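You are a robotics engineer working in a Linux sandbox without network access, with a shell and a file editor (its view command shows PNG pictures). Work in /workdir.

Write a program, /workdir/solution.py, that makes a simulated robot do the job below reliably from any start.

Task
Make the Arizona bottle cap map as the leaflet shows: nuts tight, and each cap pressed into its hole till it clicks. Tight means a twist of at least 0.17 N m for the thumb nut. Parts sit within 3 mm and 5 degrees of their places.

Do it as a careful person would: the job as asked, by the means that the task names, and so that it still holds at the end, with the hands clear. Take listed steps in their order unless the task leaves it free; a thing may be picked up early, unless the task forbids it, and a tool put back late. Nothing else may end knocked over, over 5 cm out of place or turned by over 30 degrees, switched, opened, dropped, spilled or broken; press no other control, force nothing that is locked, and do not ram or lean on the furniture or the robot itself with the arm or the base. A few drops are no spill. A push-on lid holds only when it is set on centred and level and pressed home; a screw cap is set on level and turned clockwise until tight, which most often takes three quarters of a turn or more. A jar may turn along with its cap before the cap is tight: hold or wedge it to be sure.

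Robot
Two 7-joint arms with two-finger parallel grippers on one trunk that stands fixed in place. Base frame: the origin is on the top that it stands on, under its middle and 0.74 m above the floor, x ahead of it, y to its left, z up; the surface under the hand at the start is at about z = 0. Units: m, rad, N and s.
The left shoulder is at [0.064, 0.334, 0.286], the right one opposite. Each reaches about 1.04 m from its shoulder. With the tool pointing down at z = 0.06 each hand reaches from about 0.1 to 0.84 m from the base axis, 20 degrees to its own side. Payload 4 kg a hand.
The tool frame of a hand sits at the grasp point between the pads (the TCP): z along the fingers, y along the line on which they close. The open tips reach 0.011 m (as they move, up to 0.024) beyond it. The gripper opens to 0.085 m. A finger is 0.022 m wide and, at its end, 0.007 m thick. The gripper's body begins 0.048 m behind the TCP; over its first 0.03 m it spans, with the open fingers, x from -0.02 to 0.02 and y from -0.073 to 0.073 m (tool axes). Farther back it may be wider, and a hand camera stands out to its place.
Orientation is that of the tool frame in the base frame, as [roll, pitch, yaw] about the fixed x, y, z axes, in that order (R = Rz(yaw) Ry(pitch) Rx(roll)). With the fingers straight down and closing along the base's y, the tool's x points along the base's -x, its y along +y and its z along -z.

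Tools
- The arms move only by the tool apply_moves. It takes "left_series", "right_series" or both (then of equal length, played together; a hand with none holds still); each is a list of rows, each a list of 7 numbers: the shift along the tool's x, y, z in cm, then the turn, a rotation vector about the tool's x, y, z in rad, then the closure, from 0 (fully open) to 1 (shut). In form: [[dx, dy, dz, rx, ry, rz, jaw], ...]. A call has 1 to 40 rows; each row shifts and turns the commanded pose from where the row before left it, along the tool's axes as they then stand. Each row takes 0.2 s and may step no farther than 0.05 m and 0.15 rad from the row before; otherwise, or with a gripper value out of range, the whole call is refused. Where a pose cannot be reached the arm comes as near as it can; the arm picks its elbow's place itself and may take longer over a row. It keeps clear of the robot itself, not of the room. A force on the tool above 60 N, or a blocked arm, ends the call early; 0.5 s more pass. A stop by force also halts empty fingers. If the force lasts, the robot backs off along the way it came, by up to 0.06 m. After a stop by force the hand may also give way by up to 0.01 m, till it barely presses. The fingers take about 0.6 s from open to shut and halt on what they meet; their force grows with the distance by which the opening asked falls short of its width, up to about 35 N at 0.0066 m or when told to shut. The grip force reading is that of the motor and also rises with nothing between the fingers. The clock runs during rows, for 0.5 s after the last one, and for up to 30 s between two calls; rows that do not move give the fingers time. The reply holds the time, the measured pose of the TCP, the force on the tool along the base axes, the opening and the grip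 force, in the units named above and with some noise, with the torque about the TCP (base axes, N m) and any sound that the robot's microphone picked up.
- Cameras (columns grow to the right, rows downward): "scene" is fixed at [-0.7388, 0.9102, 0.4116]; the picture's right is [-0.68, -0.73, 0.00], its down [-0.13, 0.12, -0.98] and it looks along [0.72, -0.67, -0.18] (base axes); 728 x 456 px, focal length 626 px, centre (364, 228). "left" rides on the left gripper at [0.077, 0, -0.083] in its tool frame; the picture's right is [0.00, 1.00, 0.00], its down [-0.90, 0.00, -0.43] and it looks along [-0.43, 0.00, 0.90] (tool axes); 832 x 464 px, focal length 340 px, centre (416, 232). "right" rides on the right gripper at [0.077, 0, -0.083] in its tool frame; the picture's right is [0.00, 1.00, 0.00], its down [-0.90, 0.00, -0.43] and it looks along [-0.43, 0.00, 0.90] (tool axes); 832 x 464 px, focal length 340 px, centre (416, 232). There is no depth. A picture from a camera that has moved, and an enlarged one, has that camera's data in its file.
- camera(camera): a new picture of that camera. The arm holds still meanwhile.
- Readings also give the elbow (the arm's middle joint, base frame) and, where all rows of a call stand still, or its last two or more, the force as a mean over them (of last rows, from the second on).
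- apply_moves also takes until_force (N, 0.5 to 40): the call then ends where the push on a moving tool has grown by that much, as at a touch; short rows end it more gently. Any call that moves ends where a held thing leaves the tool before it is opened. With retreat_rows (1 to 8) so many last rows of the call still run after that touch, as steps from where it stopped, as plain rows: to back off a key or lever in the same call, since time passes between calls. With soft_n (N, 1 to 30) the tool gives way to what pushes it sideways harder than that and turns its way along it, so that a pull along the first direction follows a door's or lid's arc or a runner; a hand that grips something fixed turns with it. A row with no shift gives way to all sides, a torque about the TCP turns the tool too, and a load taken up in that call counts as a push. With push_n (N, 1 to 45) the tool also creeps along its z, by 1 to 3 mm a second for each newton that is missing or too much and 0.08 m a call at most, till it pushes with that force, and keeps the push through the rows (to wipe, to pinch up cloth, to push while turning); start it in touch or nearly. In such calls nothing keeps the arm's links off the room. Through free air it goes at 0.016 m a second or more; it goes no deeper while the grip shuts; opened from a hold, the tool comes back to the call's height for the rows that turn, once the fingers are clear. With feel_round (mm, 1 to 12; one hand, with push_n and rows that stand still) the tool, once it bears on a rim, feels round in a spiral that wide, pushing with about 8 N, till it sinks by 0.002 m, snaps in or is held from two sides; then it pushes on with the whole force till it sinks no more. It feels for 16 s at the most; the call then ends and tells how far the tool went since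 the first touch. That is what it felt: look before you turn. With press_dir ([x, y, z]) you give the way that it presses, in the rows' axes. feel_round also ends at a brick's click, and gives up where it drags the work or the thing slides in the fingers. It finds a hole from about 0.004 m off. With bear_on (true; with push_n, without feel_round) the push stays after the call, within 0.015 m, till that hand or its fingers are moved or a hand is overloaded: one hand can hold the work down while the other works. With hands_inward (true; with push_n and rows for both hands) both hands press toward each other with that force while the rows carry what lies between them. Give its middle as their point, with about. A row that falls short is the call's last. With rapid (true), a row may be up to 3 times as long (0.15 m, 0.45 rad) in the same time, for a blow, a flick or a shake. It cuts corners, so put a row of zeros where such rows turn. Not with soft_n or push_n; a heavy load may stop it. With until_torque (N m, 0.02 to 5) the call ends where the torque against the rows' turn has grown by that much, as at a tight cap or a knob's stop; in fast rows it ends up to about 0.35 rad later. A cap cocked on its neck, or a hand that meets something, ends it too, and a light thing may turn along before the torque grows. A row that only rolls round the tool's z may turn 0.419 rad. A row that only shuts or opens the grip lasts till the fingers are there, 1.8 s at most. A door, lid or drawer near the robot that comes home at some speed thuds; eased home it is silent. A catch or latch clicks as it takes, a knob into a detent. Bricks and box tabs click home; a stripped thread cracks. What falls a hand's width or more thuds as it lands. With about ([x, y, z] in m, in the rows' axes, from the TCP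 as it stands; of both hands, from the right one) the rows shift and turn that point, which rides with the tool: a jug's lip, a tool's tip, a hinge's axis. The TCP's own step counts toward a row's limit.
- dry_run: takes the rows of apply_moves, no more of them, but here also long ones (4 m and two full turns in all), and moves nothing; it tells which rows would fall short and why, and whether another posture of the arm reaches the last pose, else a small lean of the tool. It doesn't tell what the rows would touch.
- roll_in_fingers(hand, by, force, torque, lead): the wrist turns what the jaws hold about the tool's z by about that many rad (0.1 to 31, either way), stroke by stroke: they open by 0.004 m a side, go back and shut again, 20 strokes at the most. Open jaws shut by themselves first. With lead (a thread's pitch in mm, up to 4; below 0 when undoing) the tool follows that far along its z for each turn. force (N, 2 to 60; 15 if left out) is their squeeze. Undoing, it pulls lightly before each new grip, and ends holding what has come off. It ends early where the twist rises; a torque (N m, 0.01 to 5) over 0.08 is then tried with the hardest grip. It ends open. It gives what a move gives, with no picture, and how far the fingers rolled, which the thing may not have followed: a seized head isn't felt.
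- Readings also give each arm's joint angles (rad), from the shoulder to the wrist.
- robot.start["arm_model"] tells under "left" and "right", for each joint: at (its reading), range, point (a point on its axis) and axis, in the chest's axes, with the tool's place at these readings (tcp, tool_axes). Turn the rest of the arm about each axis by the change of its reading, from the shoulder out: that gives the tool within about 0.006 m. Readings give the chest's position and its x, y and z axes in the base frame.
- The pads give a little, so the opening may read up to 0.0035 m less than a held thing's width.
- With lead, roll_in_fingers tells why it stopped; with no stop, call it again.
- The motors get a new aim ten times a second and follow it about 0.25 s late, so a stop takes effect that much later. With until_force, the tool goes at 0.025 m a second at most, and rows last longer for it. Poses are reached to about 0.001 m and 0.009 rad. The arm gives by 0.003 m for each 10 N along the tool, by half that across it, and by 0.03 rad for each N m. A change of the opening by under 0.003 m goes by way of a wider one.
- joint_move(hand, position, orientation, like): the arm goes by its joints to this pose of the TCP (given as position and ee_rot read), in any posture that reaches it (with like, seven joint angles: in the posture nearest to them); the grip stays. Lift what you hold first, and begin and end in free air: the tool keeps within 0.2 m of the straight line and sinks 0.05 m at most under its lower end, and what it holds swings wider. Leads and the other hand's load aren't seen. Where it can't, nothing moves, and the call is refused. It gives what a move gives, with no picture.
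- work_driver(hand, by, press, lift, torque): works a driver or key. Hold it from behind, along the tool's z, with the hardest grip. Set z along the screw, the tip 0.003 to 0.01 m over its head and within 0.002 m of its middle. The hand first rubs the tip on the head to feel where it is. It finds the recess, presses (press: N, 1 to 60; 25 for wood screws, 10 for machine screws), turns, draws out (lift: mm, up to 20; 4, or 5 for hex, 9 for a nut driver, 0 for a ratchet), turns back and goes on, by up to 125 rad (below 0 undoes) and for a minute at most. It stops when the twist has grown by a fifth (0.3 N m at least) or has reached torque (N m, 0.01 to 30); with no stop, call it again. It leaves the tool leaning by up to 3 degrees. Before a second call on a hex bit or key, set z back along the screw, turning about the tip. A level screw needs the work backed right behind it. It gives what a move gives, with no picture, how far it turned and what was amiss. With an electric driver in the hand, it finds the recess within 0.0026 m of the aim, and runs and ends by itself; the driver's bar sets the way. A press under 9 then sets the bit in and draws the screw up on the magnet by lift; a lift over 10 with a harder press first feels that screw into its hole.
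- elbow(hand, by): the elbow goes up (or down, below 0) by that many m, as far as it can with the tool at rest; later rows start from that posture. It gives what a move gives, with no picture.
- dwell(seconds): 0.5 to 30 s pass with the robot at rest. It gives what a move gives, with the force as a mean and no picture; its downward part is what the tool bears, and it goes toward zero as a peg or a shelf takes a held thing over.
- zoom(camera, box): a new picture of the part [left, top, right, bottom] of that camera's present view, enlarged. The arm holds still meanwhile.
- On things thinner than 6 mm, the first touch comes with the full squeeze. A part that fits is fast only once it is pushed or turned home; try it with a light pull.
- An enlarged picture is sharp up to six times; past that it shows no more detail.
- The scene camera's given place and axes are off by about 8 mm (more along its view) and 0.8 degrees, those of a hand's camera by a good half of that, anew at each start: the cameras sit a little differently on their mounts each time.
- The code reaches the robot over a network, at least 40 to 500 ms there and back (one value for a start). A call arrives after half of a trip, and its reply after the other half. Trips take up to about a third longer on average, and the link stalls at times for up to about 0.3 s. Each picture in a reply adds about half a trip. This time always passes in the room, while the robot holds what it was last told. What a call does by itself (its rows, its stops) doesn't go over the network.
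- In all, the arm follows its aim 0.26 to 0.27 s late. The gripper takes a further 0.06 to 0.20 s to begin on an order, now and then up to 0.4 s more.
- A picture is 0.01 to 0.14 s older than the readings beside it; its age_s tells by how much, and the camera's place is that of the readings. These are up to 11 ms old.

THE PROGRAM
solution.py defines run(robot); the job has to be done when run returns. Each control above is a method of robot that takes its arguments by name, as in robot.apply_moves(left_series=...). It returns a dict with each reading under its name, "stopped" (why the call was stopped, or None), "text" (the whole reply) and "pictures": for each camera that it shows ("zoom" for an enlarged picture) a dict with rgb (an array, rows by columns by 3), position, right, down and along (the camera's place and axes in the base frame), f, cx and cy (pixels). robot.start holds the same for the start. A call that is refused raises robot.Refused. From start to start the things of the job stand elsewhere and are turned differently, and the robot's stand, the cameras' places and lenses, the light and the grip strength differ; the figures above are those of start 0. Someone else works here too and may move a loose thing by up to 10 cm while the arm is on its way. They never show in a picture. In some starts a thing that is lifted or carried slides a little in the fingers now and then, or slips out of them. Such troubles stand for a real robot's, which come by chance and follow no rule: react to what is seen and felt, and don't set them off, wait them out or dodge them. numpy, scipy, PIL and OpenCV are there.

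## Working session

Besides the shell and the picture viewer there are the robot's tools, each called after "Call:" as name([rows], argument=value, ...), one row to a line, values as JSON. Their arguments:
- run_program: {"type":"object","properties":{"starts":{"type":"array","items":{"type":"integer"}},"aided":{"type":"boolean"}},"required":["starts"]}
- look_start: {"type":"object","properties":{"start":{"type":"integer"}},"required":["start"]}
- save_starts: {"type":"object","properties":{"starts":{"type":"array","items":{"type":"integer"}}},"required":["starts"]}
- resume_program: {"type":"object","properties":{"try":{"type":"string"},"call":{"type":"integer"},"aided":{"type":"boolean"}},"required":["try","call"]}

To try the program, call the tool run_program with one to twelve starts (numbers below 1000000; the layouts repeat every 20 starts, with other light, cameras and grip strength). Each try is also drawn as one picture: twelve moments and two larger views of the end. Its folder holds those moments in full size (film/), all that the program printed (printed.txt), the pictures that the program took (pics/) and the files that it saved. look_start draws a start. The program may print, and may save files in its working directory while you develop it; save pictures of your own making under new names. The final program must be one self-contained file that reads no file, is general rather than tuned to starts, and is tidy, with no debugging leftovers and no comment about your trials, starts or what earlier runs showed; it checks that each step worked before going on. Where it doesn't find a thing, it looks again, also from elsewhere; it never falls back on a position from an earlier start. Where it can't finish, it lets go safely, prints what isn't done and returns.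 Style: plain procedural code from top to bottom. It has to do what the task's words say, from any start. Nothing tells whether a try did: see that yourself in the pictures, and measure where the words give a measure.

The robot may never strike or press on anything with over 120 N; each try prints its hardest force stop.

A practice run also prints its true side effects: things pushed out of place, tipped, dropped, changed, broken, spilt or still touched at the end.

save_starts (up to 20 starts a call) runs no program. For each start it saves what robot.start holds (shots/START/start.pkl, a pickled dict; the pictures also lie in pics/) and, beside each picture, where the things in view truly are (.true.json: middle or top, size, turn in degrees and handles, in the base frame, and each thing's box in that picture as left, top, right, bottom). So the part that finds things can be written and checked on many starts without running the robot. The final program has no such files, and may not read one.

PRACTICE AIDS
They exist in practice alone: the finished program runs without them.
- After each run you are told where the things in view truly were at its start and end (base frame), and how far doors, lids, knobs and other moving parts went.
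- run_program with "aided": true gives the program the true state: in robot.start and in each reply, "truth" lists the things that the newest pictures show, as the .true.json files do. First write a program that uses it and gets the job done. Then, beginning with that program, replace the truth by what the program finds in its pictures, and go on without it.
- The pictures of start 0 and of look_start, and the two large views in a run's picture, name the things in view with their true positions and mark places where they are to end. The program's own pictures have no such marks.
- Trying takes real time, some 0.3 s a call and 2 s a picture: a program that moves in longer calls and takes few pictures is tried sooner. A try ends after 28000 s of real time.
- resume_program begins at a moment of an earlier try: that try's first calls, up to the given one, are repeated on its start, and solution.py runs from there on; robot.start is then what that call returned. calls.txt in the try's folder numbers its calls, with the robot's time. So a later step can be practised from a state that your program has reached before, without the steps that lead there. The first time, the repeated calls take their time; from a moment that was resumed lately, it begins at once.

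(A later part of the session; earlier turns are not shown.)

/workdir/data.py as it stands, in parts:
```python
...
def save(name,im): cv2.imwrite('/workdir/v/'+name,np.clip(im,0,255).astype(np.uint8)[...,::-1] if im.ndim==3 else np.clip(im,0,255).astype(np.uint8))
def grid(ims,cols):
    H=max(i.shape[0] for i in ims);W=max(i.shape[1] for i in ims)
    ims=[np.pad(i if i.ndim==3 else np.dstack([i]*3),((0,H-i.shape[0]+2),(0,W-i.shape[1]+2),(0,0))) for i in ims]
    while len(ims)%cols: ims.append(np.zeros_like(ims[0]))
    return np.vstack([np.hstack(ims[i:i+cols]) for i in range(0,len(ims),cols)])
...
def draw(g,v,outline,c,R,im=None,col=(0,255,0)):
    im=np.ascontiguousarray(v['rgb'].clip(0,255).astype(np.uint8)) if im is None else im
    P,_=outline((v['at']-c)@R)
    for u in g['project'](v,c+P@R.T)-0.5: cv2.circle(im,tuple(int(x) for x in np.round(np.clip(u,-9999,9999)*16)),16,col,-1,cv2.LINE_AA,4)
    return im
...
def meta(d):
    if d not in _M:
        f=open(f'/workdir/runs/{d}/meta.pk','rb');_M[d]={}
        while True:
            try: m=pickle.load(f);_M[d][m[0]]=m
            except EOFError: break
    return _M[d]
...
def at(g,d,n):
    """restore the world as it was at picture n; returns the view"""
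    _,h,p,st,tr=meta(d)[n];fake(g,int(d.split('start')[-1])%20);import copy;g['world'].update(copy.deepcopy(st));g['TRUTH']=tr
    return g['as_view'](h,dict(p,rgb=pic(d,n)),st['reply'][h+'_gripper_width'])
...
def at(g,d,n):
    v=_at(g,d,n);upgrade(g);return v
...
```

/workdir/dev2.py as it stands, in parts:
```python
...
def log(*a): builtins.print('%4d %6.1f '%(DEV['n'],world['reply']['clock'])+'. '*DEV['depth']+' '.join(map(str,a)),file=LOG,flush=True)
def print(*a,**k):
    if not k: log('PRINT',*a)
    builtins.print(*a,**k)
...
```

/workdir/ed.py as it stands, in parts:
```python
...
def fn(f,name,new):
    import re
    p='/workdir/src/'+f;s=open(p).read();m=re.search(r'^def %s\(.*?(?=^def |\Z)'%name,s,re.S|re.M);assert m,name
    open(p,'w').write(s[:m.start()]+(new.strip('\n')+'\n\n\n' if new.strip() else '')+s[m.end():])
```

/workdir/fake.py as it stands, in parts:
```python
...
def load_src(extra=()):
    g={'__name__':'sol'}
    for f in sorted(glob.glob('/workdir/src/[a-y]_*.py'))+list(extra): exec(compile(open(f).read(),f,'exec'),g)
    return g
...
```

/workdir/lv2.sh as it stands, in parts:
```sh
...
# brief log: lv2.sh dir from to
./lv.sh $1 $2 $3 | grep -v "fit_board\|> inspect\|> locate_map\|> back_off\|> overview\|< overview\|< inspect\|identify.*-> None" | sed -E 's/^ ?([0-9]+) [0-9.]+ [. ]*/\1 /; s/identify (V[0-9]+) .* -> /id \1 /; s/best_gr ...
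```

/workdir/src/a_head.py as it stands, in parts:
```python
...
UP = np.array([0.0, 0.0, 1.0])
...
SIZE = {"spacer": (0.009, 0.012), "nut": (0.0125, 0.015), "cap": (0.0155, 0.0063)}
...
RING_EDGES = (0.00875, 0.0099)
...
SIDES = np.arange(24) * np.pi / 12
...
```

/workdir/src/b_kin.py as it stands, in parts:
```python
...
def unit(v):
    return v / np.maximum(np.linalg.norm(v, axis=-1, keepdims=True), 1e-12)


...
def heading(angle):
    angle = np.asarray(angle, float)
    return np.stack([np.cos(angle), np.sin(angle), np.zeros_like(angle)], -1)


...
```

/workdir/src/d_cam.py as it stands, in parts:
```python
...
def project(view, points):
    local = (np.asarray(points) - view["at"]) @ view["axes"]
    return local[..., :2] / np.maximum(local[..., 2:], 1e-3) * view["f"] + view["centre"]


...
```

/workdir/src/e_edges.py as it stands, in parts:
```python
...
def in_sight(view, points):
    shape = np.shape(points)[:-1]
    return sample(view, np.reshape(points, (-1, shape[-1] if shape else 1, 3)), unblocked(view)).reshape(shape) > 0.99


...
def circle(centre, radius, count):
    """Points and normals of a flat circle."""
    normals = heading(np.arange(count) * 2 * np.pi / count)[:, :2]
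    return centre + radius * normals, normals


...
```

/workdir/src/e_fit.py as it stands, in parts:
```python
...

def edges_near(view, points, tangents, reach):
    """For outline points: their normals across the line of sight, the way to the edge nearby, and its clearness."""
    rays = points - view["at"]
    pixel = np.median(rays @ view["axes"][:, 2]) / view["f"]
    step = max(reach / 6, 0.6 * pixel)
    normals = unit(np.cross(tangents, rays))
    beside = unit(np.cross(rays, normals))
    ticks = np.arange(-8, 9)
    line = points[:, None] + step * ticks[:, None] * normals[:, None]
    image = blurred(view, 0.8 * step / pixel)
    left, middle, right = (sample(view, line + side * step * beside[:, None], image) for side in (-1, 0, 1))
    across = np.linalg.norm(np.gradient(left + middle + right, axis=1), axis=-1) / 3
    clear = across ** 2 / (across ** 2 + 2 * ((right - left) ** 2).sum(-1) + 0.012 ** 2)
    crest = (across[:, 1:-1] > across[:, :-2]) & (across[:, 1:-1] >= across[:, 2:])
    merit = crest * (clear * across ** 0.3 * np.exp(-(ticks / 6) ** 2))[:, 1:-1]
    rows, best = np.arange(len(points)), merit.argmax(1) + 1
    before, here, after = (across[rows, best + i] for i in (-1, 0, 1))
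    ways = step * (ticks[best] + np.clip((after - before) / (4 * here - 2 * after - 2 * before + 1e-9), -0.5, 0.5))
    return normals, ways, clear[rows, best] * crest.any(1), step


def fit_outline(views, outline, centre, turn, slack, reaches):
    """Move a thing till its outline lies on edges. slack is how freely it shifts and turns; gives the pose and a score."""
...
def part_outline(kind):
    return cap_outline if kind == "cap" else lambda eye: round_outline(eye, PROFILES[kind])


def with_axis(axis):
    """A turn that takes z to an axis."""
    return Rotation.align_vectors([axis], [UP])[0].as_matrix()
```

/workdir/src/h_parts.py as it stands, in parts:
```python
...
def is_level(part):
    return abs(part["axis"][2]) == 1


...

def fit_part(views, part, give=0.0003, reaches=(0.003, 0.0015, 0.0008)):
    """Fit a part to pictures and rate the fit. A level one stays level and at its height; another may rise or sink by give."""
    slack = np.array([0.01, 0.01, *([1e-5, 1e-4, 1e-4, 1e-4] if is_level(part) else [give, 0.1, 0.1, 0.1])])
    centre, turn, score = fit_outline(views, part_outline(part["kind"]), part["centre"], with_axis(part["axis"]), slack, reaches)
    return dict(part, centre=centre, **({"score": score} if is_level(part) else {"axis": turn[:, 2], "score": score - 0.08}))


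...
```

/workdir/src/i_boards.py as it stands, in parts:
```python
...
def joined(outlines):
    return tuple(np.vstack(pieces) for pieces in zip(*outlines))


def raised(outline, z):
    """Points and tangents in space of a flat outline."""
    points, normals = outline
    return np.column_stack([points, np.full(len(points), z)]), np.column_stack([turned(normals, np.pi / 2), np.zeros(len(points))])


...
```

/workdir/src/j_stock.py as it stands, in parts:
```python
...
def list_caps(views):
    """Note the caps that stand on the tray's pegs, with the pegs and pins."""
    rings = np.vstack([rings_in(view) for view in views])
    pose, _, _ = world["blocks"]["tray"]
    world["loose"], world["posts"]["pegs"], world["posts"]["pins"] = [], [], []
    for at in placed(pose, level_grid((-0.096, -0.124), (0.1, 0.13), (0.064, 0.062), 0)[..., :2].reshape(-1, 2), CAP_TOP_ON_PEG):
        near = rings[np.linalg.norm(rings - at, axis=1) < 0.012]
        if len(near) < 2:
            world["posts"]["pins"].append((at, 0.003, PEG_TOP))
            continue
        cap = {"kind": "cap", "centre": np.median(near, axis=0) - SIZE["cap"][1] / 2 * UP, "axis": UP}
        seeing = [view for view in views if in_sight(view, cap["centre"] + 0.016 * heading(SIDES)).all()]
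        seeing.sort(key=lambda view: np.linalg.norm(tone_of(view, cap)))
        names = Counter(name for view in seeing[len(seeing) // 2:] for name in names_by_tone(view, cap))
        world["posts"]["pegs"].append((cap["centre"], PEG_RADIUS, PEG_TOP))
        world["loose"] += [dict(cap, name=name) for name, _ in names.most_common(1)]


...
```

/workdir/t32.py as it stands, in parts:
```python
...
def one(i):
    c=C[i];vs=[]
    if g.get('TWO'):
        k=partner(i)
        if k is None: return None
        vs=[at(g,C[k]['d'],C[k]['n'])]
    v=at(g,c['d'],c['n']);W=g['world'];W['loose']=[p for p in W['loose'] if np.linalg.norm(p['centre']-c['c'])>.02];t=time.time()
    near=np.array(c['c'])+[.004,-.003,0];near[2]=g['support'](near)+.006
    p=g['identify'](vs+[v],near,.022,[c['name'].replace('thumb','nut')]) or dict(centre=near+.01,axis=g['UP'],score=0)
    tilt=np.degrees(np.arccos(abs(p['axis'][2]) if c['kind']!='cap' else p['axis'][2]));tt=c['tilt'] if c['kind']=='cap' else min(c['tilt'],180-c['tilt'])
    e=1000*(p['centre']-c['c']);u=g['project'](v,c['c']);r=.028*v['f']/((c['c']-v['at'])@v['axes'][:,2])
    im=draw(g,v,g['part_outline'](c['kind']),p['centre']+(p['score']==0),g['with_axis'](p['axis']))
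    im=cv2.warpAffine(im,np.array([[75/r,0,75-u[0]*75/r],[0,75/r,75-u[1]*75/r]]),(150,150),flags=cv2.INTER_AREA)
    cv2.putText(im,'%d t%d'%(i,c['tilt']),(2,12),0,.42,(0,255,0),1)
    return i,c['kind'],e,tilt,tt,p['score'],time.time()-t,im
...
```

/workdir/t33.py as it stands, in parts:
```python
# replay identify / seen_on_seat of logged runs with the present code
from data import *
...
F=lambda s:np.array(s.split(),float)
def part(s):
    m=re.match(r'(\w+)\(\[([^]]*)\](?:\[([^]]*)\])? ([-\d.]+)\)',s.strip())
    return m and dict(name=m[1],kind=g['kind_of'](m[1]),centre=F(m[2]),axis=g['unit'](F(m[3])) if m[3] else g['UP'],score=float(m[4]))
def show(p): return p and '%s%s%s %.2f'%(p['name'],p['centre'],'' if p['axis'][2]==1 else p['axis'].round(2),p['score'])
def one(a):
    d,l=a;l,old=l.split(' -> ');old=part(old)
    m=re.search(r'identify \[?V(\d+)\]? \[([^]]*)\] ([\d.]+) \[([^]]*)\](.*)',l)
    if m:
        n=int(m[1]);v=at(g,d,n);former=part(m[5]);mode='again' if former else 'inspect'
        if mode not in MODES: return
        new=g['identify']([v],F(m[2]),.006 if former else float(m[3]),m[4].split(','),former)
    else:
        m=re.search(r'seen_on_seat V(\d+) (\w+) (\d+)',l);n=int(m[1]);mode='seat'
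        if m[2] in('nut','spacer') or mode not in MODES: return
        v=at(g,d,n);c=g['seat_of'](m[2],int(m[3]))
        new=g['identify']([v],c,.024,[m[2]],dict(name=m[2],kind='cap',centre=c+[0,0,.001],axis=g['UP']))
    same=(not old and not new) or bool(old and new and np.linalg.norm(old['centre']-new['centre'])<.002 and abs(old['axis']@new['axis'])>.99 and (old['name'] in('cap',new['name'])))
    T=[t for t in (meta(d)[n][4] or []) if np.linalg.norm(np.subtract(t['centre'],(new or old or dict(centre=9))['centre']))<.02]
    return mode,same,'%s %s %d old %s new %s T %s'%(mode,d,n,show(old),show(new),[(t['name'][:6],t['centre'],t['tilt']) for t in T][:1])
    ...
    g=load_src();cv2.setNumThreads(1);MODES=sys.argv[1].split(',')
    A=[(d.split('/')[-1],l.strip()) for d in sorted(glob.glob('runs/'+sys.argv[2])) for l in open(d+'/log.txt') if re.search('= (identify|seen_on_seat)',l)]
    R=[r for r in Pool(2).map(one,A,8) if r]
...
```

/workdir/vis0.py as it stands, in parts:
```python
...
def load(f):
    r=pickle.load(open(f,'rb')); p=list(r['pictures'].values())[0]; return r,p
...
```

```bash
cd /workdir; cat t32.py | head -60; cat > /tmp/fp.py <<'E'
# per-direction score of true and false sightings
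from t33 import *
import t33
g=t33.g=load_src();cv2.setNumThreads(1)
def weak(views,p):
    turn=g['with_axis'](p['axis']);N=[];M=[]
    for v in views:
        P,T=g['part_outline'](p['kind'])((v['at']-p['centre'])@turn);P,T=p['centre']+P@turn.T,T@turn.T;s=g['in_sight'](v,P)
        n,w,c,step=g['edges_near'](v,P[s],T[s],.0008);N.append(n);M.append(c*np.exp(-(w/step/2)**2))
    N=np.vstack(N);M=np.concatenate(M);D=g['heading'](g['SIDES'][:12]);w=(N@D.T)**2
    D=g['heading'](g['SIDES']);w2=np.maximum(0,(N*np.sign(((np.vstack([P[s]])-p['centre'])*N).sum(1))[:,None])@D.T)**2 if len(views)==1 else w
    return M.sum()/(len(M)+6),(M@w/(w.sum(0)+3)).min(),(M@w**2/((w**2).sum(0)+2)).min()
def one(a):
    d,l=a;l,old=l.split(' -> ')
    m=re.search(r'identify \[?V(\d+)\]? \[([^]]*)\] ([\d.]+) \[([^]]*)\](.*)',l)
    if not m or part(m[5]): return
    n=int(m[1]);v=at(g,d,n)
    new=g['identify']([v],F(m[2]),float(m[3]),m[4].split(','))
    if not new: return
    T=[t for t in (meta(d)[n][4] or []) if np.linalg.norm(np.subtract(t['centre'],new['centre']))<.012]
    return bool(T),new['kind'],np.round(weak([v],new),2).tolist(),d,n,show(new)
A=[(d.split('/')[-1],l.strip()) for d in sorted(glob.glob('runs/038_start*')) for l in open(d+'/log.txt') if re.search('= (identify)',l)]
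R=[r for r in Pool(2).map(one,A,8) if r]
for r in sorted(R,key=lambda r:(r[0],r[1],r[2][1])): print(*r)
E
./py /tmp/fp.py > /tmp/fp.out; grep -c . /tmp/fp.out; grep ^False /tmp/fp.out | cut -c1-140 | awk 'NR%2==0 || $4>0.25'; echo; for k in spacer nut cap; do grep "^True $k" /tmp/fp.out | head -8| cut -c1-140; done
```

```text
# identify on the stray cases
from data import *
import time,sys
from multiprocessing import Pool
C=pickle.load(open('cases.pkl','rb'))
IDS=[*range(0,5),*range(32,42),*range(44,49),*range(52,113)]
def partner(i):
    c=C[i];ray=lambda k:g['unit'](np.array(meta(C[k]['d'])[C[k]['n']][2]['position'])-c['c'])
    o=[k for k in IDS if C[k]['d']==c['d'] and C[k]['name']==c['name'] and np.linalg.norm(C[k]['c']-c['c'])<.0011 and abs(C[k]['tilt']-c['tilt'])<2 and ray(k)@ray(i)<.96]
    return min(o,key=lambda k:abs(ray(k)@ray(i)-.75)) if o else None
def one(i):
    c=C[i];vs=[]
    if g.get('TWO'):
        k=partner(i)
        if k is None: return None
        vs=[at(g,C[k]['d'],C[k]['n'])]
    v=at(g,c['d'],c['n']);W=g['world'];W['loose']=[p for p in W['loose'] if np.linalg.norm(p['centre']-c['c'])>.02];t=time.time()
    near=np.array(c['c'])+[.004,-.003,0];near[2]=g['support'](near)+.006
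    p=g['identify'](vs+[v],near,.022,[c['name'].replace('thumb','nut')]) or dict(centre=near+.01,axis=g['UP'],score=0)
    tilt=np.degrees(np.arccos(abs(p['axis'][2]) if c['kind']!='cap' else p['axis'][2]));tt=c['tilt'] if c['kind']=='cap' else min(c['tilt'],180-c['tilt'])
    e=1000*(p['centre']-c['c']);u=g['project'](v,c['c']);r=.028*v['f']/((c['c']-v['at'])@v['axes'][:,2])
    im=draw(g,v,g['part_outline'](c['kind']),p['centre']+(p['score']==0),g['with_axis'](p['axis']))
    im=cv2.warpAffine(im,np.array([[75/r,0,75-u[0]*75/r],[0,75/r,75-u[1]*75/r]]),(150,150),flags=cv2.INTER_AREA)
    cv2.putText(im,'%d t%d'%(i,c['tilt']),(2,12),0,.42,(0,255,0),1)
    return i,c['kind'],e,tilt,tt,p['score'],time.time()-t,im
if __name__=='__main__':
    g=load_src();cv2.setNumThreads(1)
    for a in sys.argv[1:]: exec(a,g)
    R=[r for r in Pool(2).map(one,IDS) if r];bad=[]
    for i,k,e,tilt,tt,s,t,im in R:
        if np.linalg.norm(e)>2.5 or abs(tilt-tt)>7: bad.append(im);print(i,k,e.round(1),'tilt %.0f/%d'%(tilt,tt),'%.2f'%s)
    ok=[r for r in R if np.linalg.norm(r[2])<5]
    for k in('cap','nut','spacer'):
        if any(r[1]==k for r in ok): print(k,'rms',np.sqrt(np.mean([r[2]**2 for r in ok if r[1]==k],0)).round(2),'score',np.percentile([r[5] for r in ok if r[1]==k],[0,10,50]).round(2))
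    print(len(bad),'bad of',len(R),'time %.2f'%np.mean([r[6] for r in R]))
    if bad: save('b.png' if g.get('TWO') else 'a.png',grid(bad,9))
122
False nut [0.51, 0.04, 0.02] 038_start6 415 nut[ 0.5762 -0.2158  0.0136][-0.38 -0.9   0.22] 0.42
False nut [0.4, 0.07, 0.07] 038_start6 427 nut[ 0.5223 -0.0732  0.0127][-1.    0.01  0.06] 0.32
False nut [0.36, 0.15, 0.17] 038_start6 441 nut[ 0.7095 -0.2024  0.0139][ 0.95 -0.01  0.32] 0.28
False nut [0.46, 0.31, 0.33] 038_start19 37 nut[ 0.4519 -0.3432  0.0138][ 0.96 -0.01  0.28] 0.38
False nut [0.44, 0.33, 0.35] 038_start14 34 nut[ 0.2665 -0.394   0.0236][-0.01 -0.97  0.23] 0.36
False nut [0.42, 0.37, 0.35] 038_start6 433 nut[ 0.2745 -0.4424  0.024 ][-0.89 -0.    0.45] 0.34
False nut [0.46, 0.42, 0.39] 038_start6 464 nut[ 0.4938 -0.1623  0.0125][-0.   -1.    0.01] 0.38
False spacer [0.34, 0.04, 0.04] 038_start15 48 spacer[ 0.2564 -0.4218  0.0203][-0.94  0.01  0.35] 0.27
False spacer [0.37, 0.05, 0.04] 038_start11 147 spacer[ 0.2831 -0.0141  0.0104][ 0.04 -0.91  0.41] 0.28
False spacer [0.4, 0.05, 0.05] 038_start7 48 spacer[0.3978 0.2333 0.0105][-0.06  0.87  0.49] 0.33
False spacer [0.41, 0.06, 0.05] 038_start7 49 spacer[0.3501 0.2303 0.0105][-0.04  0.87  0.49] 0.33
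False spacer [0.33, 0.08, 0.07] 038_start14 39 spacer[ 0.267  -0.1045  0.0205][-0.01  0.9   0.44] 0.35
False spacer [0.38, 0.11, 0.12] 038_start15 37 spacer[ 0.3866 -0.4494  0.019 ][0.   1.   0.01] 0.30
False spacer [0.3, 0.15, 0.15] 038_start11 134 spacer[0.1881 0.1546 0.03  ][-0.93  0.26  0.24] 0.27
False spacer [0.38, 0.18, 0.19] 038_start6 36 spacer[ 0.2643 -0.1649  0.0104][ 0.93 -0.    0.37] 0.31
False spacer [0.38, 0.21, 0.22] 038_start11 162 spacer[0.2653 0.2032 0.0302][-0.94  0.1   0.32] 0.28
False spacer [0.36, 0.25, 0.23] 038_start14 49 spacer[ 0.5382 -0.1129  0.0102][ 0.89 -0.33  0.32] 0.28
False spacer [0.42, 0.26, 0.28] 038_start11 42 spacer[ 0.5    -0.0669  0.0205][0.   0.91 0.41] 0.34
False spacer [0.31, 0.28, 0.27] 038_start9 35 spacer[ 0.1645 -0.3964  0.0093][ 1.   -0.01 -0.09] 0.30
False spacer [0.41, 0.31, 0.31] 038_start11 154 spacer[0.1157 0.23   0.0091][1.   0.05 0.04] 0.32
False spacer [0.39, 0.31, 0.32] 038_start7 220 spacer[ 0.2179 -0.3973  0.0203][-0.95 -0.01  0.31] 0.32
False spacer [0.35, 0.32, 0.3] 038_start15 44 spacer[ 0.2654 -0.1656  0.0102][-0.97 -0.01  0.23] 0.28
False spacer [0.4, 0.33, 0.34] 038_start15 47 spacer[ 0.2655 -0.4462  0.0103][-0.94  0.    0.35] 0.31
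False spacer [0.39, 0.33, 0.33] 038_start7 217 spacer[ 0.2179 -0.3976  0.0203][-0.94 -0.01  0.33] 0.31
False spacer [0.37, 0.34, 0.33] 038_start4 36 spacer[ 0.215  -0.3465  0.0103][-0.95 -0.    0.31] 0.30
False spacer [0.46, 0.35, 0.35] 038_start11 144 spacer[ 0.1235 -0.0015  0.0105][-0.91 -0.04  0.42] 0.38
False spacer [0.38, 0.36, 0.33] 038_start10 35 spacer[ 0.2158 -0.3439  0.0199][-0.99  0.01  0.16] 0.31
False spacer [0.42, 0.36, 0.36] 038_start7 40 spacer[ 0.2174 -0.399   0.009 ][ 0.01  1.   -0.02] 0.33
False spacer [0.38, 0.37, 0.35] 038_start13 52 spacer[ 0.4863 -0.1044  0.0092][0.01 1.   0.08] 0.31
False spacer [0.4, 0.38, 0.36] 038_start11 186 spacer[ 0.2634 -0.3454  0.0092][ 1.   -0.    0.06] 0.32
False spacer [0.41, 0.38, 0.38] 038_start13 40 spacer[ 0.2134 -0.0643  0.0191][1.   0.   0.04] 0.34
False spacer [0.45, 0.38, 0.37] 038_start14 45 spacer[ 0.5049 -0.1147  0.0203][-0.92  0.    0.39] 0.37
False spacer [0.42, 0.38, 0.36] 038_start7 224 spacer[ 0.2201 -0.1148  0.0205][-0.9   0.    0.44] 0.33
False spacer [0.43, 0.39, 0.39] 038_start13 48 spacer[ 0.2172 -0.349   0.009 ][ 0.    1.   -0.01] 0.35
False spacer [0.4, 0.39, 0.36] 038_start18 36 spacer[ 0.2646 -0.3465  0.0101][-0.98 -0.01  0.2 ] 0.32
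False spacer [0.41, 0.4, 0.37] 038_start6 41 spacer[ 0.5021 -0.1645  0.0093][1.   0.01 0.02] 0.33
False spacer [0.43, 0.41, 0.37] 038_start7 36 spacer[ 0.2168 -0.1128  0.0105][-0.01  0.88  0.48] 0.34

True spacer [0.46, 0.4, 0.39] 038_start7 235 spacer[ 0.1097 -0.4194  0.006 ] 0.46
True spacer [0.45, 0.42, 0.41] 038_start14 55 spacer[ 0.5485 -0.2155  0.006 ] 0.45
True spacer [0.5, 0.44, 0.43] 038_start19 50 spacer[ 0.1644 -0.0852  0.006 ] 0.50
True spacer [0.49, 0.44, 0.43] 038_start4 38 spacer[ 0.257  -0.3463  0.016 ] 0.50
True spacer [0.5, 0.46, 0.45] 038_start10 40 spacer[ 0.5786 -0.1526  0.0073][-0.16 -0.1   0.98] 0.41
True spacer [0.52, 0.47, 0.45] 038_start4 37 spacer[ 0.4574 -0.3945  0.006 ] 0.52
True spacer [0.49, 0.47, 0.46] 038_start6 37 spacer[ 0.2331 -0.326   0.006 ] 0.48
True spacer [0.48, 0.47, 0.47] 038_start9 36 spacer[ 0.173 -0.315  0.016] 0.50
True nut [0.51, 0.45, 0.42] 038_start19 36 nut[ 0.4546 -0.3752  0.0075] 0.51
True nut [0.5, 0.48, 0.47] 038_start18 35 nut[ 0.3702 -0.3685  0.0075] 0.50
True nut [0.54, 0.51, 0.49] 038_start10 191 nut[ 0.2885 -0.3148  0.0175] 0.54
True nut [0.67, 0.51, 0.48] 038_start6 469 nut[ 0.6402 -0.3777  0.0124][ 0.1   0.99 -0.  ] 0.59
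True nut [0.63, 0.58, 0.55] 038_start7 35 nut[ 0.1779 -0.1918  0.0075] 0.63
True nut [0.64, 0.6, 0.58] 038_start11 35 nut[ 0.2301 -0.1165  0.0075] 0.64
True nut [0.64, 0.61, 0.6] 038_start10 34 nut[ 0.2449 -0.3141  0.0175] 0.64
True nut [0.63, 0.61, 0.6] 038_start18 34 nut[ 0.3001 -0.3996  0.0075] 0.64
True cap [0.49, 0.45, 0.44] 038_start14 851 red[0.3513 0.0727 0.0411] 0.49
```

```bash
cd /workdir; cat > /tmp/fp2.py <<'E'
from t33 import *
import t33
g=t33.g=load_src()
L=[l for l in open('/tmp/fp.out')]
ims=[]
def sel(l):
    s=eval(re.search(r'\[[^]]*\]',l)[0]);return (l[0]=='F' and s[1]>.3) or (l[0]=='T' and s[1]<.48)
for l in filter(sel,L):
    m=re.search(r'\] (\S+) (\d+) (.*)',l);d,n,p=m[1],int(m[2]),part(m[3]);v=at(g,d,n)
    u=g['project'](v,p['centre']);r=.025*v['f']/((p['centre']-v['at'])@v['axes'][:,2])
    im=draw(g,v,g['part_outline'](p['kind']),p['centre'],g['with_axis'](p['axis']))
    im=cv2.warpAffine(im,np.array([[65/r,0,65-u[0]*65/r],[0,65/r,65-u[1]*65/r]]),(130,130),flags=cv2.INTER_AREA)
    cv2.putText(im,l[0]+' %.2f'%p['score'],(2,12),0,.42,(0,255,0),1);ims.append(im)
save('a.png',grid(ims,10));print(len(ims))
E
./py /tmp/fp2.py
```

```text
Traceback (most recent call last):
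  File "/tmp/fp2.py", line 10, in <module>
    u=g['project'](v,p['centre']);r=.025*v['f']/((p['centre']-v['at'])@v['axes'][:,2])
                     ~^^^^^^^^^^
TypeError: 'NoneType' object is not subscriptable
```

View /workdir/v/a.png

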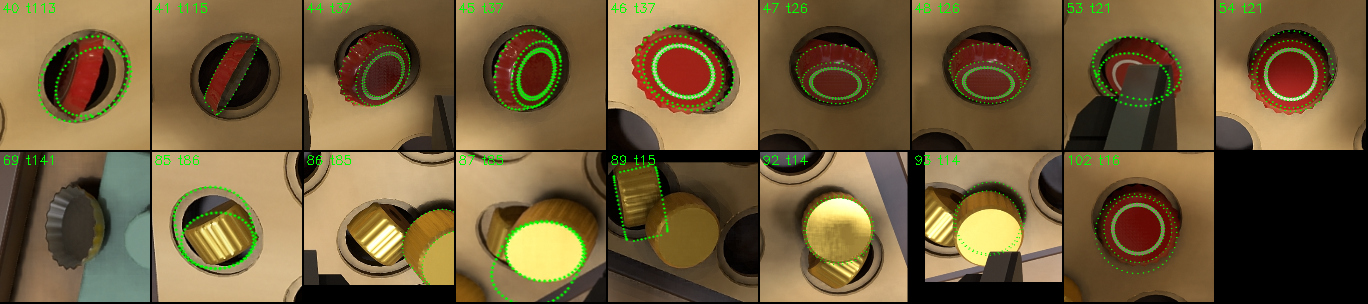

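```bash
cd /workdir; sed -i "s/r'\\\\] (\\\\S+) (\\\\d+) (.\*)'/r'(038_\\\\S+) (\\\\d+) (.*)'/" /tmp/fp2.py; grep -n "m=re" /tmp/fp2.py; ./py /tmp/fp2.py
```

```text
9:    m=re.search(r'(038_\S+) (\d+) (.*)',l);d,n,p=m[1],int(m[2]),part(m[3]);v=at(g,d,n)Traceback (most recent call last):
  File "/tmp/fp2.py", line 10, in <module>
    u=g['project'](v,p['centre']);r=.025*v['f']/((p['centre']-v['at'])@v['axes'][:,2])
                     ~^^^^^^^^^^
TypeError: 'NoneType' object is not subscriptable
```

```bash
cd /workdir; sed -i "s/p=m\[1\],int(m\[2\]),part(m\[3\])/p=m[1],int(m[2]),part(re.sub(r'(\\\\w+)(.*) (\\\\S+)',r'\\\\1(\\\\2 \\\\3)',m[3]))/" /tmp/fp2.py; ./py /tmp/fp2.py
```

```text
32
```

View /workdir/v/a.png

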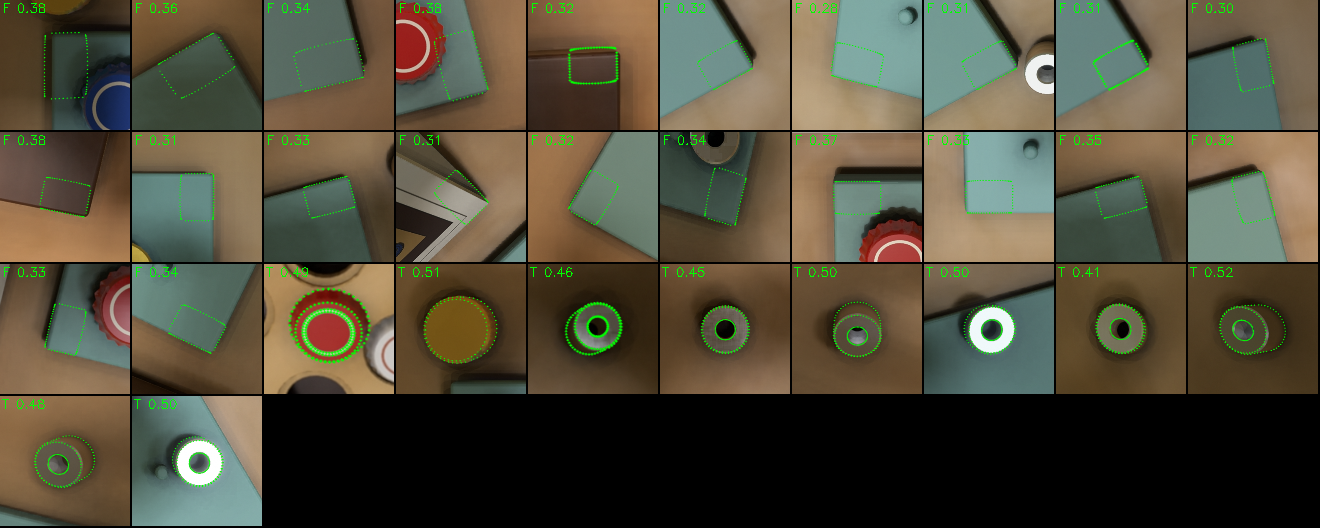

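```bash
cd /workdir; cat > /tmp/fp3.py <<'E'
from t33 import *
import t33,t32
g=t33.g=t32.g=load_src();cv2.setNumThreads(1)
def weak(v,p):
    turn=g['with_axis'](p['axis'])
    P,T=g['part_outline'](p['kind'])((v['at']-p['centre'])@turn);P,T=p['centre']+P@turn.T,T@turn.T;s=g['in_sight'](v,P)
    n,w,c,step=g['edges_near'](v,P[s],T[s],.0008);M=c*np.exp(-(w/step/2)**2)
    u=g['project'](v,P[s]);u=g['unit'](u-g['project'](v,P).mean(0));D=g['heading'](g['SIDES'])[:,:2]
    r=[M.sum()/(len(M)+6)]
    for k in(0,.5,.7):
        w=(u@D.T>k)*1.;r.append(((M@w+2*r[0])/(w.sum(0)+2)).min())
    return np.round(r,2).tolist()
R=[]
for l in open('/tmp/fp.out'):
    m=re.search(r'(038_\S+) (\d+) (.*)',l);d,n,p=m[1],int(m[2]),part(re.sub(r'(\w+)(.*) (\S+)',r'\1(\2 \3)',m[3]));v=at(g,d,n)
    R.append((l[0],p['kind'],p['axis'][2]<.99,weak(v,p)))
def case(i):
    c=t32.C[i];v=at(g,c['d'],c['n']);W=g['world'];W['loose']=[p for p in W['loose'] if np.linalg.norm(p['centre']-c['c'])>.02]
    near=np.array(c['c'])+[.004,-.003,0];near[2]=g['support'](near)+.006
    p=g['identify']([v],near,.022,[c['name'].replace('thumb','nut')])
    if p and np.linalg.norm(p['centre']-c['c'])<.005: return ('S',p['kind'],p['axis'][2]<.99,weak(v,p))
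R+=[r for r in Pool(2).map(case,t32.IDS) if r]
for key in sorted({r[:3] for r in R}):
    A=np.array([r[3] for r in R if r[:3]==key]);print(key,len(A),np.percentile(A,[100,90,50] if key[0]=='F' else [0,10,50],axis=0).T.round(2).tolist())
E
./py /tmp/fp3.py
```

```text
('F', 'nut', np.True_) 11 [[0.5, 0.46, 0.42], [0.37, 0.28, 0.11], [0.23, 0.2, 0.11], [0.17, 0.16, 0.1]]
('F', 'spacer', np.True_) 39 [[0.46, 0.42, 0.39], [0.4, 0.32, 0.08], [0.29, 0.26, 0.08], [0.21, 0.17, 0.07]]
('S', 'cap', np.True_) 40 [[0.38, 0.52, 0.62], [0.29, 0.44, 0.58], [0.26, 0.41, 0.56], [0.23, 0.4, 0.56]]
('S', 'nut', np.True_) 15 [[0.38, 0.44, 0.64], [0.14, 0.37, 0.63], [0.09, 0.28, 0.58], [0.09, 0.24, 0.57]]
('S', 'spacer', np.True_) 14 [[0.48, 0.49, 0.6], [0.45, 0.46, 0.53], [0.38, 0.41, 0.52], [0.35, 0.38, 0.5]]
('T', 'cap', np.False_) 1 [[0.49, 0.49, 0.49], [0.48, 0.48, 0.48], [0.46, 0.46, 0.46], [0.45, 0.45, 0.45]]
('T', 'nut', np.False_) 35 [[0.49, 0.62, 0.73], [0.43, 0.58, 0.68], [0.41, 0.53, 0.66], [0.38, 0.52, 0.65]]
('T', 'nut', np.True_) 1 [[0.66, 0.66, 0.66], [0.67, 0.67, 0.67], [0.62, 0.62, 0.62], [0.57, 0.57, 0.57]]
('T', 'spacer', np.False_) 34 [[0.45, 0.48, 0.53], [0.38, 0.4, 0.45], [0.35, 0.38, 0.44], [0.34, 0.37, 0.42]]
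('T', 'spacer', np.True_) 1 [[0.48, 0.48, 0.48], [0.36, 0.36, 0.36], [0.33, 0.33, 0.33], [0.32, 0.32, 0.32]]
```

```bash
cd /workdir; cat ed.py; cat > /tmp/e.py <<'E'
from ed import *
fn('h_parts.py','fit_part','''def weakest_side(view, outline, centre, turn):
    """How well the worst third of an outline lies on edges. A board's corner, say, serves only half of a part's outline."""
    points, tangents = outline((view["at"] - centre) @ turn)
    points, tangents = centre + points @ turn.T, tangents @ turn.T
    _, ways, clears, step = edges_near(view, points, tangents, 0.0008)
    seen, pixels = in_sight(view, points), project(view, points)
    merits, thirds = seen * clears * np.exp(-(ways / step / 2) ** 2), unit(pixels - pixels.mean(0)) @ heading(SIDES)[:, :2].T > 0.5
    return ((merits @ thirds + 2 * merits.mean()) / (1.0 * seen @ thirds + 2)).min()


def fit_part(views, part, give=0.0003, reaches=(0.003, 0.0015, 0.0008)):
    """Fit a part to pictures and rate the fit. A level one stays level and at its height; another may rise or sink by give."""
    slack = np.array([0.01, 0.01, *([1e-5, 1e-4, 1e-4, 1e-4] if is_level(part) else [give, 0.1, 0.1, 0.1])])
    outline = part_outline(part["kind"])
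    centre, turn, score = fit_outline(views, outline, part["centre"], with_axis(part["axis"]), slack, reaches)
    score = (score + np.mean([weakest_side(view, outline, centre, turn) for view in views])) / 2
    if is_level(part):
        return dict(part, centre=centre, score=score)
    return dict(part, centre=centre, axis=turn[:, 2], score=(score - 0.08) * (abs(turn[2, 2]) < 0.995))
''')
E
./py /tmp/e.py; sed -n '/^def weakest_side/,/^def readings_of/p' src/h_parts.py | head -8
cat > t34.py <<'E'
# score table of all logged identify / seen_on_seat calls with the present code
from t33 import *
import t33
g=t33.g=load_src();cv2.setNumThreads(1)
def one(a):
    d,l=a;l,old=l.split(' -> ');old=part(old)
    m=re.search(r'identify \[?V(\d+)\]? \[([^]]*)\] ([\d.]+) \[([^]]*)\](.*)',l)
    if m:
        n=int(m[1]);v=at(g,d,n);former=part(m[5]);mode='again' if former else 'inspect'
        if mode not in MODES: return
        new=g['identify']([v],F(m[2]),.006 if former else float(m[3]),m[4].split(','),former)
    else:
        m=re.search(r'seen_on_seat V(\d+) (\w+) (\d+)',l);mode='seat'
        if not m or mode not in MODES: return
        n=int(m[1]);v=at(g,d,n);c=g['seat_of'](m[2],int(m[3]))
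        if m[2] in('nut','spacer'): new=g['seen_on_seat'](v,m[2],int(m[3]))
        else: new=g['identify']([v],c,.024,[m[2]],dict(name=m[2],kind='cap',centre=c+[0,0,.001],axis=g['UP']))
    T=[t for t in (meta(d)[n][4] or []) if np.linalg.norm(np.subtract(t['centre'],(new or old or dict(centre=9))['centre']))<.012]
    return dict(mode=mode,d=d,n=n,old=old,new=new,T=T[:1])
if __name__=='__main__':
    MODES=sys.argv[1].split(',')
    A=[(d.split('/')[-1],l.strip()) for d in sorted(glob.glob('runs/'+sys.argv[2])) for l in open(d+'/log.txt') if re.search('= (identify|seen_on_seat)',l)]
    R=[r for r in Pool(2).map(one,A,8) if r];pickle.dump(R,open('/tmp/t34.pk','wb'))
E
time python3 t34.py inspect,again,seat '038_start*'
cat > t35.py <<'E'
from t33 import *
R=pickle.load(open('/tmp/t34.pk','rb'))
def key(r):
    p=r['new'] or r['old'];return r['mode'],p['kind'],'T' if r['T'] else 'old' if r['old'] and r['old']['score']>.4 else 'F','none' if not r['new'] else 'level' if abs(r['new']['axis'][2])==1 else 'tilt'
R=[r for r in R if r['new'] or r['old']]
for k in sorted({key(r) for r in R}):
    S=[r for r in R if key(r)==k];s=sorted(round(float((r['new'] or r['old'])['score']),2) for r in S);print(k,len(S),s[:6],s[len(s)//2],s[-4:],[(r['d'][9:],r['n']) for r in S] if len(S)<7 else '')
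E
python3 t35.py
```

```text
def sub(f,a,b,n=1):
    p='/workdir/'+(f if f.startswith('dev') else 'src/'+f);s=open(p).read(); assert s.count(a)>=1,(f,a); assert n==0 or s.count(a)==1,('many',f,a); open(p,'w').write(s.replace(a,b))
def fn(f,name,new):
    import re
    p='/workdir/src/'+f;s=open(p).read();m=re.search(r'^def %s\(.*?(?=^def |\Z)'%name,s,re.S|re.M);assert m,name
    open(p,'w').write(s[:m.start()]+(new.strip('\n')+'\n\n\n' if new.strip() else '')+s[m.end():])
def weakest_side(view, outline, centre, turn):
    """How well the worst third of an outline lies on edges. A board's corner, say, serves only half of a part's outline."""
    points, tangents = outline((view["at"] - centre) @ turn)
    points, tangents = centre + points @ turn.T, tangents @ turn.T
    _, ways, clears, step = edges_near(view, points, tangents, 0.0008)
    seen, pixels = in_sight(view, points), project(view, points)
    merits, thirds = seen * clears * np.exp(-(ways / step / 2) ** 2), unit(pixels - pixels.mean(0)) @ heading(SIDES)[:, :2].T > 0.5
    return ((merits @ thirds + 2 * merits.mean()) / (1.0 * seen @ thirds + 2)).min()
('again', 'cap', 'T', 'level') 92 [0.36, 0.38, 0.39, 0.39, 0.41, 0.41] 0.53 [0.64, 0.64, 0.65, 0.67] 
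('again', 'cap', 'old', 'level') 49 [0.46, 0.47, 0.48, 0.48, 0.48, 0.49] 0.54 [0.62, 0.63, 0.65, 0.68] 
('again', 'cap', 'old', 'tilt') 2 [0.41, 0.46] 0.46 [0.41, 0.46] [('11', 887), ('11', 919)]
('again', 'nut', 'F', 'none') 1 [0.39] 0.39 [0.39] [('6', 466)]
('again', 'nut', 'T', 'level') 39 [0.55, 0.56, 0.57, 0.57, 0.59, 0.61] 0.71 [0.78, 0.79, 0.8, 0.81] 
('again', 'nut', 'T', 'tilt') 1 [0.56] 0.56 [0.56] [('6', 472)]
('again', 'spacer', 'F', 'none') 4 [0.27, 0.3, 0.35, 0.36] 0.35 [0.27, 0.3, 0.35, 0.36] [('11', 157), ('13', 42), ('14', 47), ('18', 38)]
('again', 'spacer', 'T', 'level') 38 [0.34, 0.39, 0.44, 0.44, 0.44, 0.45] 0.54 [0.63, 0.64, 0.65, 0.67] 
('inspect', 'cap', 'T', 'level') 1 [0.48] 0.48 [0.48] [('14', 851)]
('inspect', 'nut', 'F', 'none') 8 [0.28, 0.29, 0.3, 0.3, 0.32, 0.35] 0.32 [0.32, 0.35, 0.38, 0.38] 
('inspect', 'nut', 'F', 'tilt') 1 [0.28] 0.28 [0.28] [('6', 415)]
('inspect', 'nut', 'T', 'level') 35 [0.47, 0.47, 0.5, 0.59, 0.59, 0.61] 0.7 [0.77, 0.78, 0.78, 0.79] 
('inspect', 'nut', 'T', 'tilt') 1 [0.57] 0.57 [0.57] [('6', 469)]
('inspect', 'spacer', 'F', 'none') 16 [0.28, 0.28, 0.29, 0.3, 0.3, 0.31] 0.32 [0.33, 0.33, 0.34, 0.35] 
('inspect', 'spacer', 'T', 'level') 34 [0.41, 0.42, 0.42, 0.43, 0.44, 0.45] 0.49 [0.53, 0.53, 0.53, 0.53] 
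('inspect', 'spacer', 'T', 'tilt') 1 [0.36] 0.36 [0.36] [('10', 40)]
('seat', 'cap', 'F', 'tilt') 2 [0.3, 0.32] 0.32 [0.3, 0.32] [('14', 846), ('14', 850)]
('seat', 'cap', 'T', 'level') 83 [0.36, 0.39, 0.44, 0.46, 0.47, 0.47] 0.54 [0.66, 0.66, 0.68, 0.69] 
('seat', 'cap', 'T', 'tilt') 85 [0.31, 0.46, 0.47, 0.47, 0.47, 0.47] 0.58 [0.61, 0.61, 0.61, 0.62] 
('seat', 'cap', 'old', 'level') 46 [0.45, 0.47, 0.49, 0.5, 0.5, 0.51] 0.56 [0.65, 0.66, 0.66, 0.66] 
('seat', 'cap', 'old', 'tilt') 5 [0.53, 0.53, 0.56, 0.58, 0.6] 0.56 [0.53, 0.56, 0.58, 0.6] [('13', 851), ('6', 791), ('9', 700), ('9', 735), ('9', 790)]
('seat', 'spacer', 'T', 'level') 32 [0.32, 0.33, 0.34, 0.34, 0.35, 0.36] 0.39 [0.43, 0.44, 0.44, 0.45] 
('seat', 'spacer', 'T', 'none') 1 [0.33] 0.33 [0.33] [('14', 118)]
real	4m39.713s
user	9m8.805s
sys	0m3.173s
```

```bash
cd /workdir; cat > /tmp/v.py <<'E'
from t33 import *
g=load_src()
R=pickle.load(open('/tmp/t34.pk','rb'));ims=[]
for r in R:
    if r['new'] and r['new']['kind']=='cap' and abs(r['new']['axis'][2])<1 and (not r['T'] or r['T'][0]['tilt']<5):
        v=at(g,r['d'],r['n']);p=r['new'];u=g['project'](v,p['centre']);q=.025*v['f']/((p['centre']-v['at'])@v['axes'][:,2])
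        for im in (v['rgb'].clip(0,255).astype(np.uint8),draw(g,v,g['part_outline']('cap'),p['centre'],g['with_axis'](p['axis']))):
            im=cv2.warpAffine(im,np.array([[80/q,0,80-u[0]*80/q],[0,80/q,80-u[1]*80/q]]),(160,160),flags=cv2.INTER_AREA);ims.append(im)
        o=r['old'] and g['fit_part']([v],dict(r['old'],axis=g['UP']))
        print(r['d'],r['n'],show(p),'old',show(r['old']),'->',o and show(dict(o,name='')))
save('a.png',grid(ims,8))
E
./py /tmp/v.py
```

```text
038_start10 596 white[0.3408 0.1187 0.039 ][-0.8   0.2   0.56] 0.53 old cap[0.3382 0.1193 0.039 ] 0.63 -> [0.3382 0.1193 0.039 ] 0.60
038_start11 887 blue[ 0.4798 -0.328   0.0252][0.1  0.24 0.96] 0.46 old blue[ 0.48   -0.3288  0.0269][0.11 0.26 0.96] 0.43 -> [ 0.48   -0.3295  0.0269] 0.24
038_start11 919 blue[ 0.479  -0.3284  0.0252][0.12 0.24 0.96] 0.41 old blue[ 0.4786 -0.3292  0.0269][0.12 0.25 0.96] 0.43 -> [ 0.4784 -0.3299  0.0269] 0.22
038_start13 709 red[0.343  0.1427 0.039 ][0.88 0.03 0.48] 0.57 old cap[0.346  0.1428 0.039 ] 0.67 -> [0.346  0.1428 0.039 ] 0.65
038_start13 851 blue[0.3036 0.0909 0.039 ][-0.52 -0.42  0.75] 0.53 old cap[0.302  0.0896 0.039 ] 0.61 -> [0.302  0.0896 0.039 ] 0.57
038_start14 846 red[0.3689 0.1045 0.039 ][0.37 0.72 0.59] 0.30 old None -> None
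038_start14 850 red[0.3714 0.1059 0.0492][-0.54 -0.43 -0.72] 0.32 old None -> None
038_start18 467 red[0.3431 0.0701 0.0441][0.07 0.09 0.99] 0.31 old cap[0.345  0.0691 0.039 ] 0.42 -> [0.3452 0.0693 0.039 ] 0.47
038_start6 791 yellow[0.4188 0.0266 0.0502][ 0.63 -0.56 -0.55] 0.58 old cap[0.4241 0.0219 0.039 ] 0.47 -> [0.4241 0.0219 0.039 ] 0.42
038_start9 442 red[ 0.3419 -0.0161  0.039 ][ 0.79 -0.23  0.57] 0.55 old cap[ 0.3445 -0.0168  0.039 ] 0.58 -> [ 0.3445 -0.0168  0.039 ] 0.55
038_start9 700 blue[ 0.2493 -0.0152  0.039 ][ 0.8  -0.22  0.56] 0.60 old cap[ 0.2519 -0.0159  0.039 ] 0.63 -> [ 0.2519 -0.0159  0.039 ] 0.62
038_start9 735 blue[0.2501 0.0361 0.039 ][0.79 0.2  0.58] 0.56 old cap[0.2526 0.0368 0.039 ] 0.60 -> [0.2526 0.0368 0.039 ] 0.58
038_start9 790 blue[0.2491 0.0894 0.039 ][0.84 0.23 0.49] 0.53 old cap[0.252  0.0901 0.039 ] 0.62 -> [0.252  0.0901 0.039 ] 0.59
```

View /workdir/v/a.png

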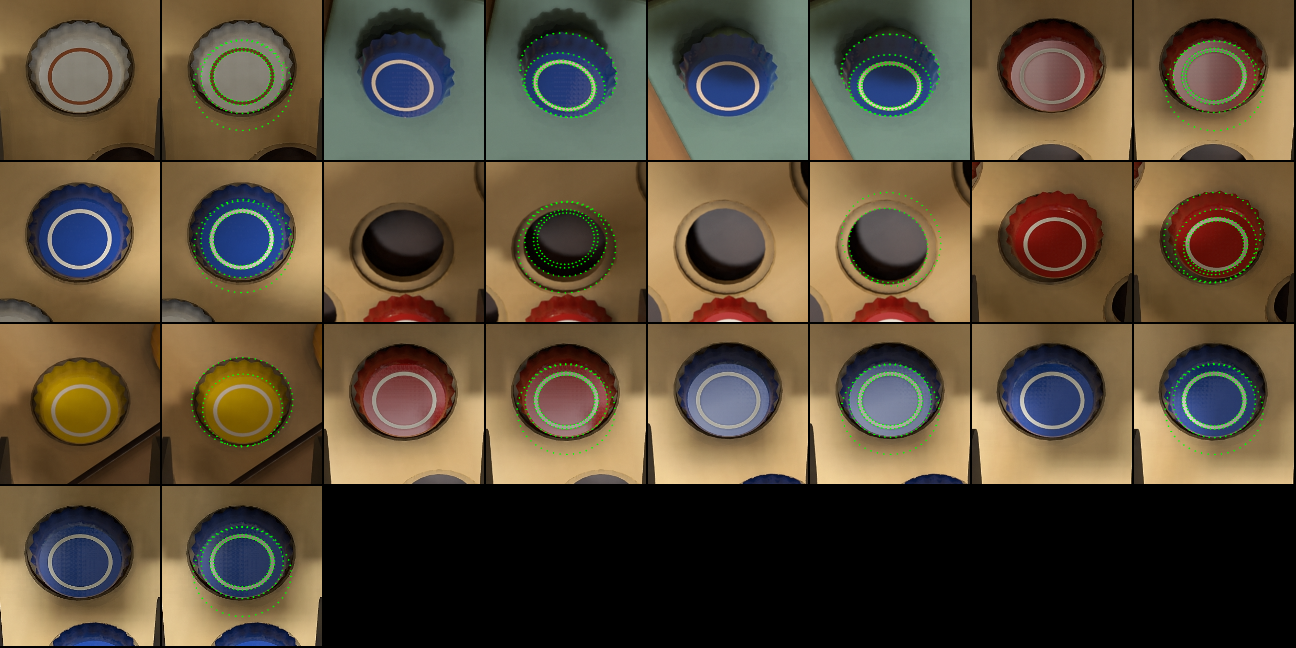

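```bash
cd /workdir; cat > /tmp/v.py <<'E'
from t33 import *
g=load_src();globals().update({k:g[k] for k in 'joined raised circle fit_outline with_axis RING_EDGES SIZE UP'.split()})
R=pickle.load(open('/tmp/t34.pk','rb'));ims=[]
def ring(v,p,reaches=(.001,)):
    ring = joined([raised(circle(0, radius, 32), SIZE["cap"][1] / 2) for radius in RING_EDGES])
    return fit_outline([v], lambda _: ring, p["centre"], with_axis(p["axis"]), np.full(6, 5e-4), reaches)[2]
out=[]
for r in R:
    p=r['new'] or r['old']
    if p and p['kind']=='cap' and r['mode']=='seat' and r['d'][9:] not in('14','18') or (r['d'][9:],r['n']) in(('14',846),('14',850),('18',467)):
        v=at(g,r['d'],r['n']);o=g['fit_part']([v],dict(r['old'],axis=UP)) if r['old'] else p
        if abs(p['axis'][2])<1: print(r['d'],r['n'],round(o['score'],2),g['is_taken'](o['centre'],.008),ring(v,o).round(2),ring(v,o,(.0006,)).round(2),g['names_by_tone'](v,o),g['tone_of'](v,o))
        else: out.append((ring(v,o),ring(v,o,(.0006,))))
print(np.percentile(out,[0,5,20,50],axis=0))
E
./py /tmp/v.py
```

```text
038_start10 596 0.6 False 0.86 0.83 ['white'] [0.1084 0.0606]
038_start13 660 0.36 False 0.51 0.36 ['yellow'] [1.8104 0.1798]
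038_start13 709 0.65 False 0.81 0.77 ['red'] [0.0689 0.6101]
038_start13 851 0.57 False 0.79 0.67 ['blue'] [-0.6562 -0.4903]
038_start14 846 0.3 False 0.27 0.24 ['red'] [0.3342 0.2576]
038_start14 850 0.32 False 0.11 0.11 ['white', 'red', 'yellow', 'blue'] [0.3132 0.2084]
038_start18 467 0.47 False 0.72 0.55 ['red'] [0.3116 1.3265]
038_start6 791 0.42 False 0.59 0.36 ['yellow'] [1.9989 0.2503]
038_start9 442 0.55 False 0.78 0.68 ['red'] [0.0616 0.6364]
038_start9 700 0.62 False 0.8 0.72 ['blue'] [-0.2316 -0.07  ]
038_start9 735 0.58 False 0.79 0.67 ['blue'] [-0.5013 -0.2589]
038_start9 790 0.59 False 0.8 0.74 ['blue'] [-0.4385 -0.2353]
[[0.5385 0.3596]
 [0.6173 0.4323]
 [0.7272 0.5543]
 [0.7845 0.6532]]
```

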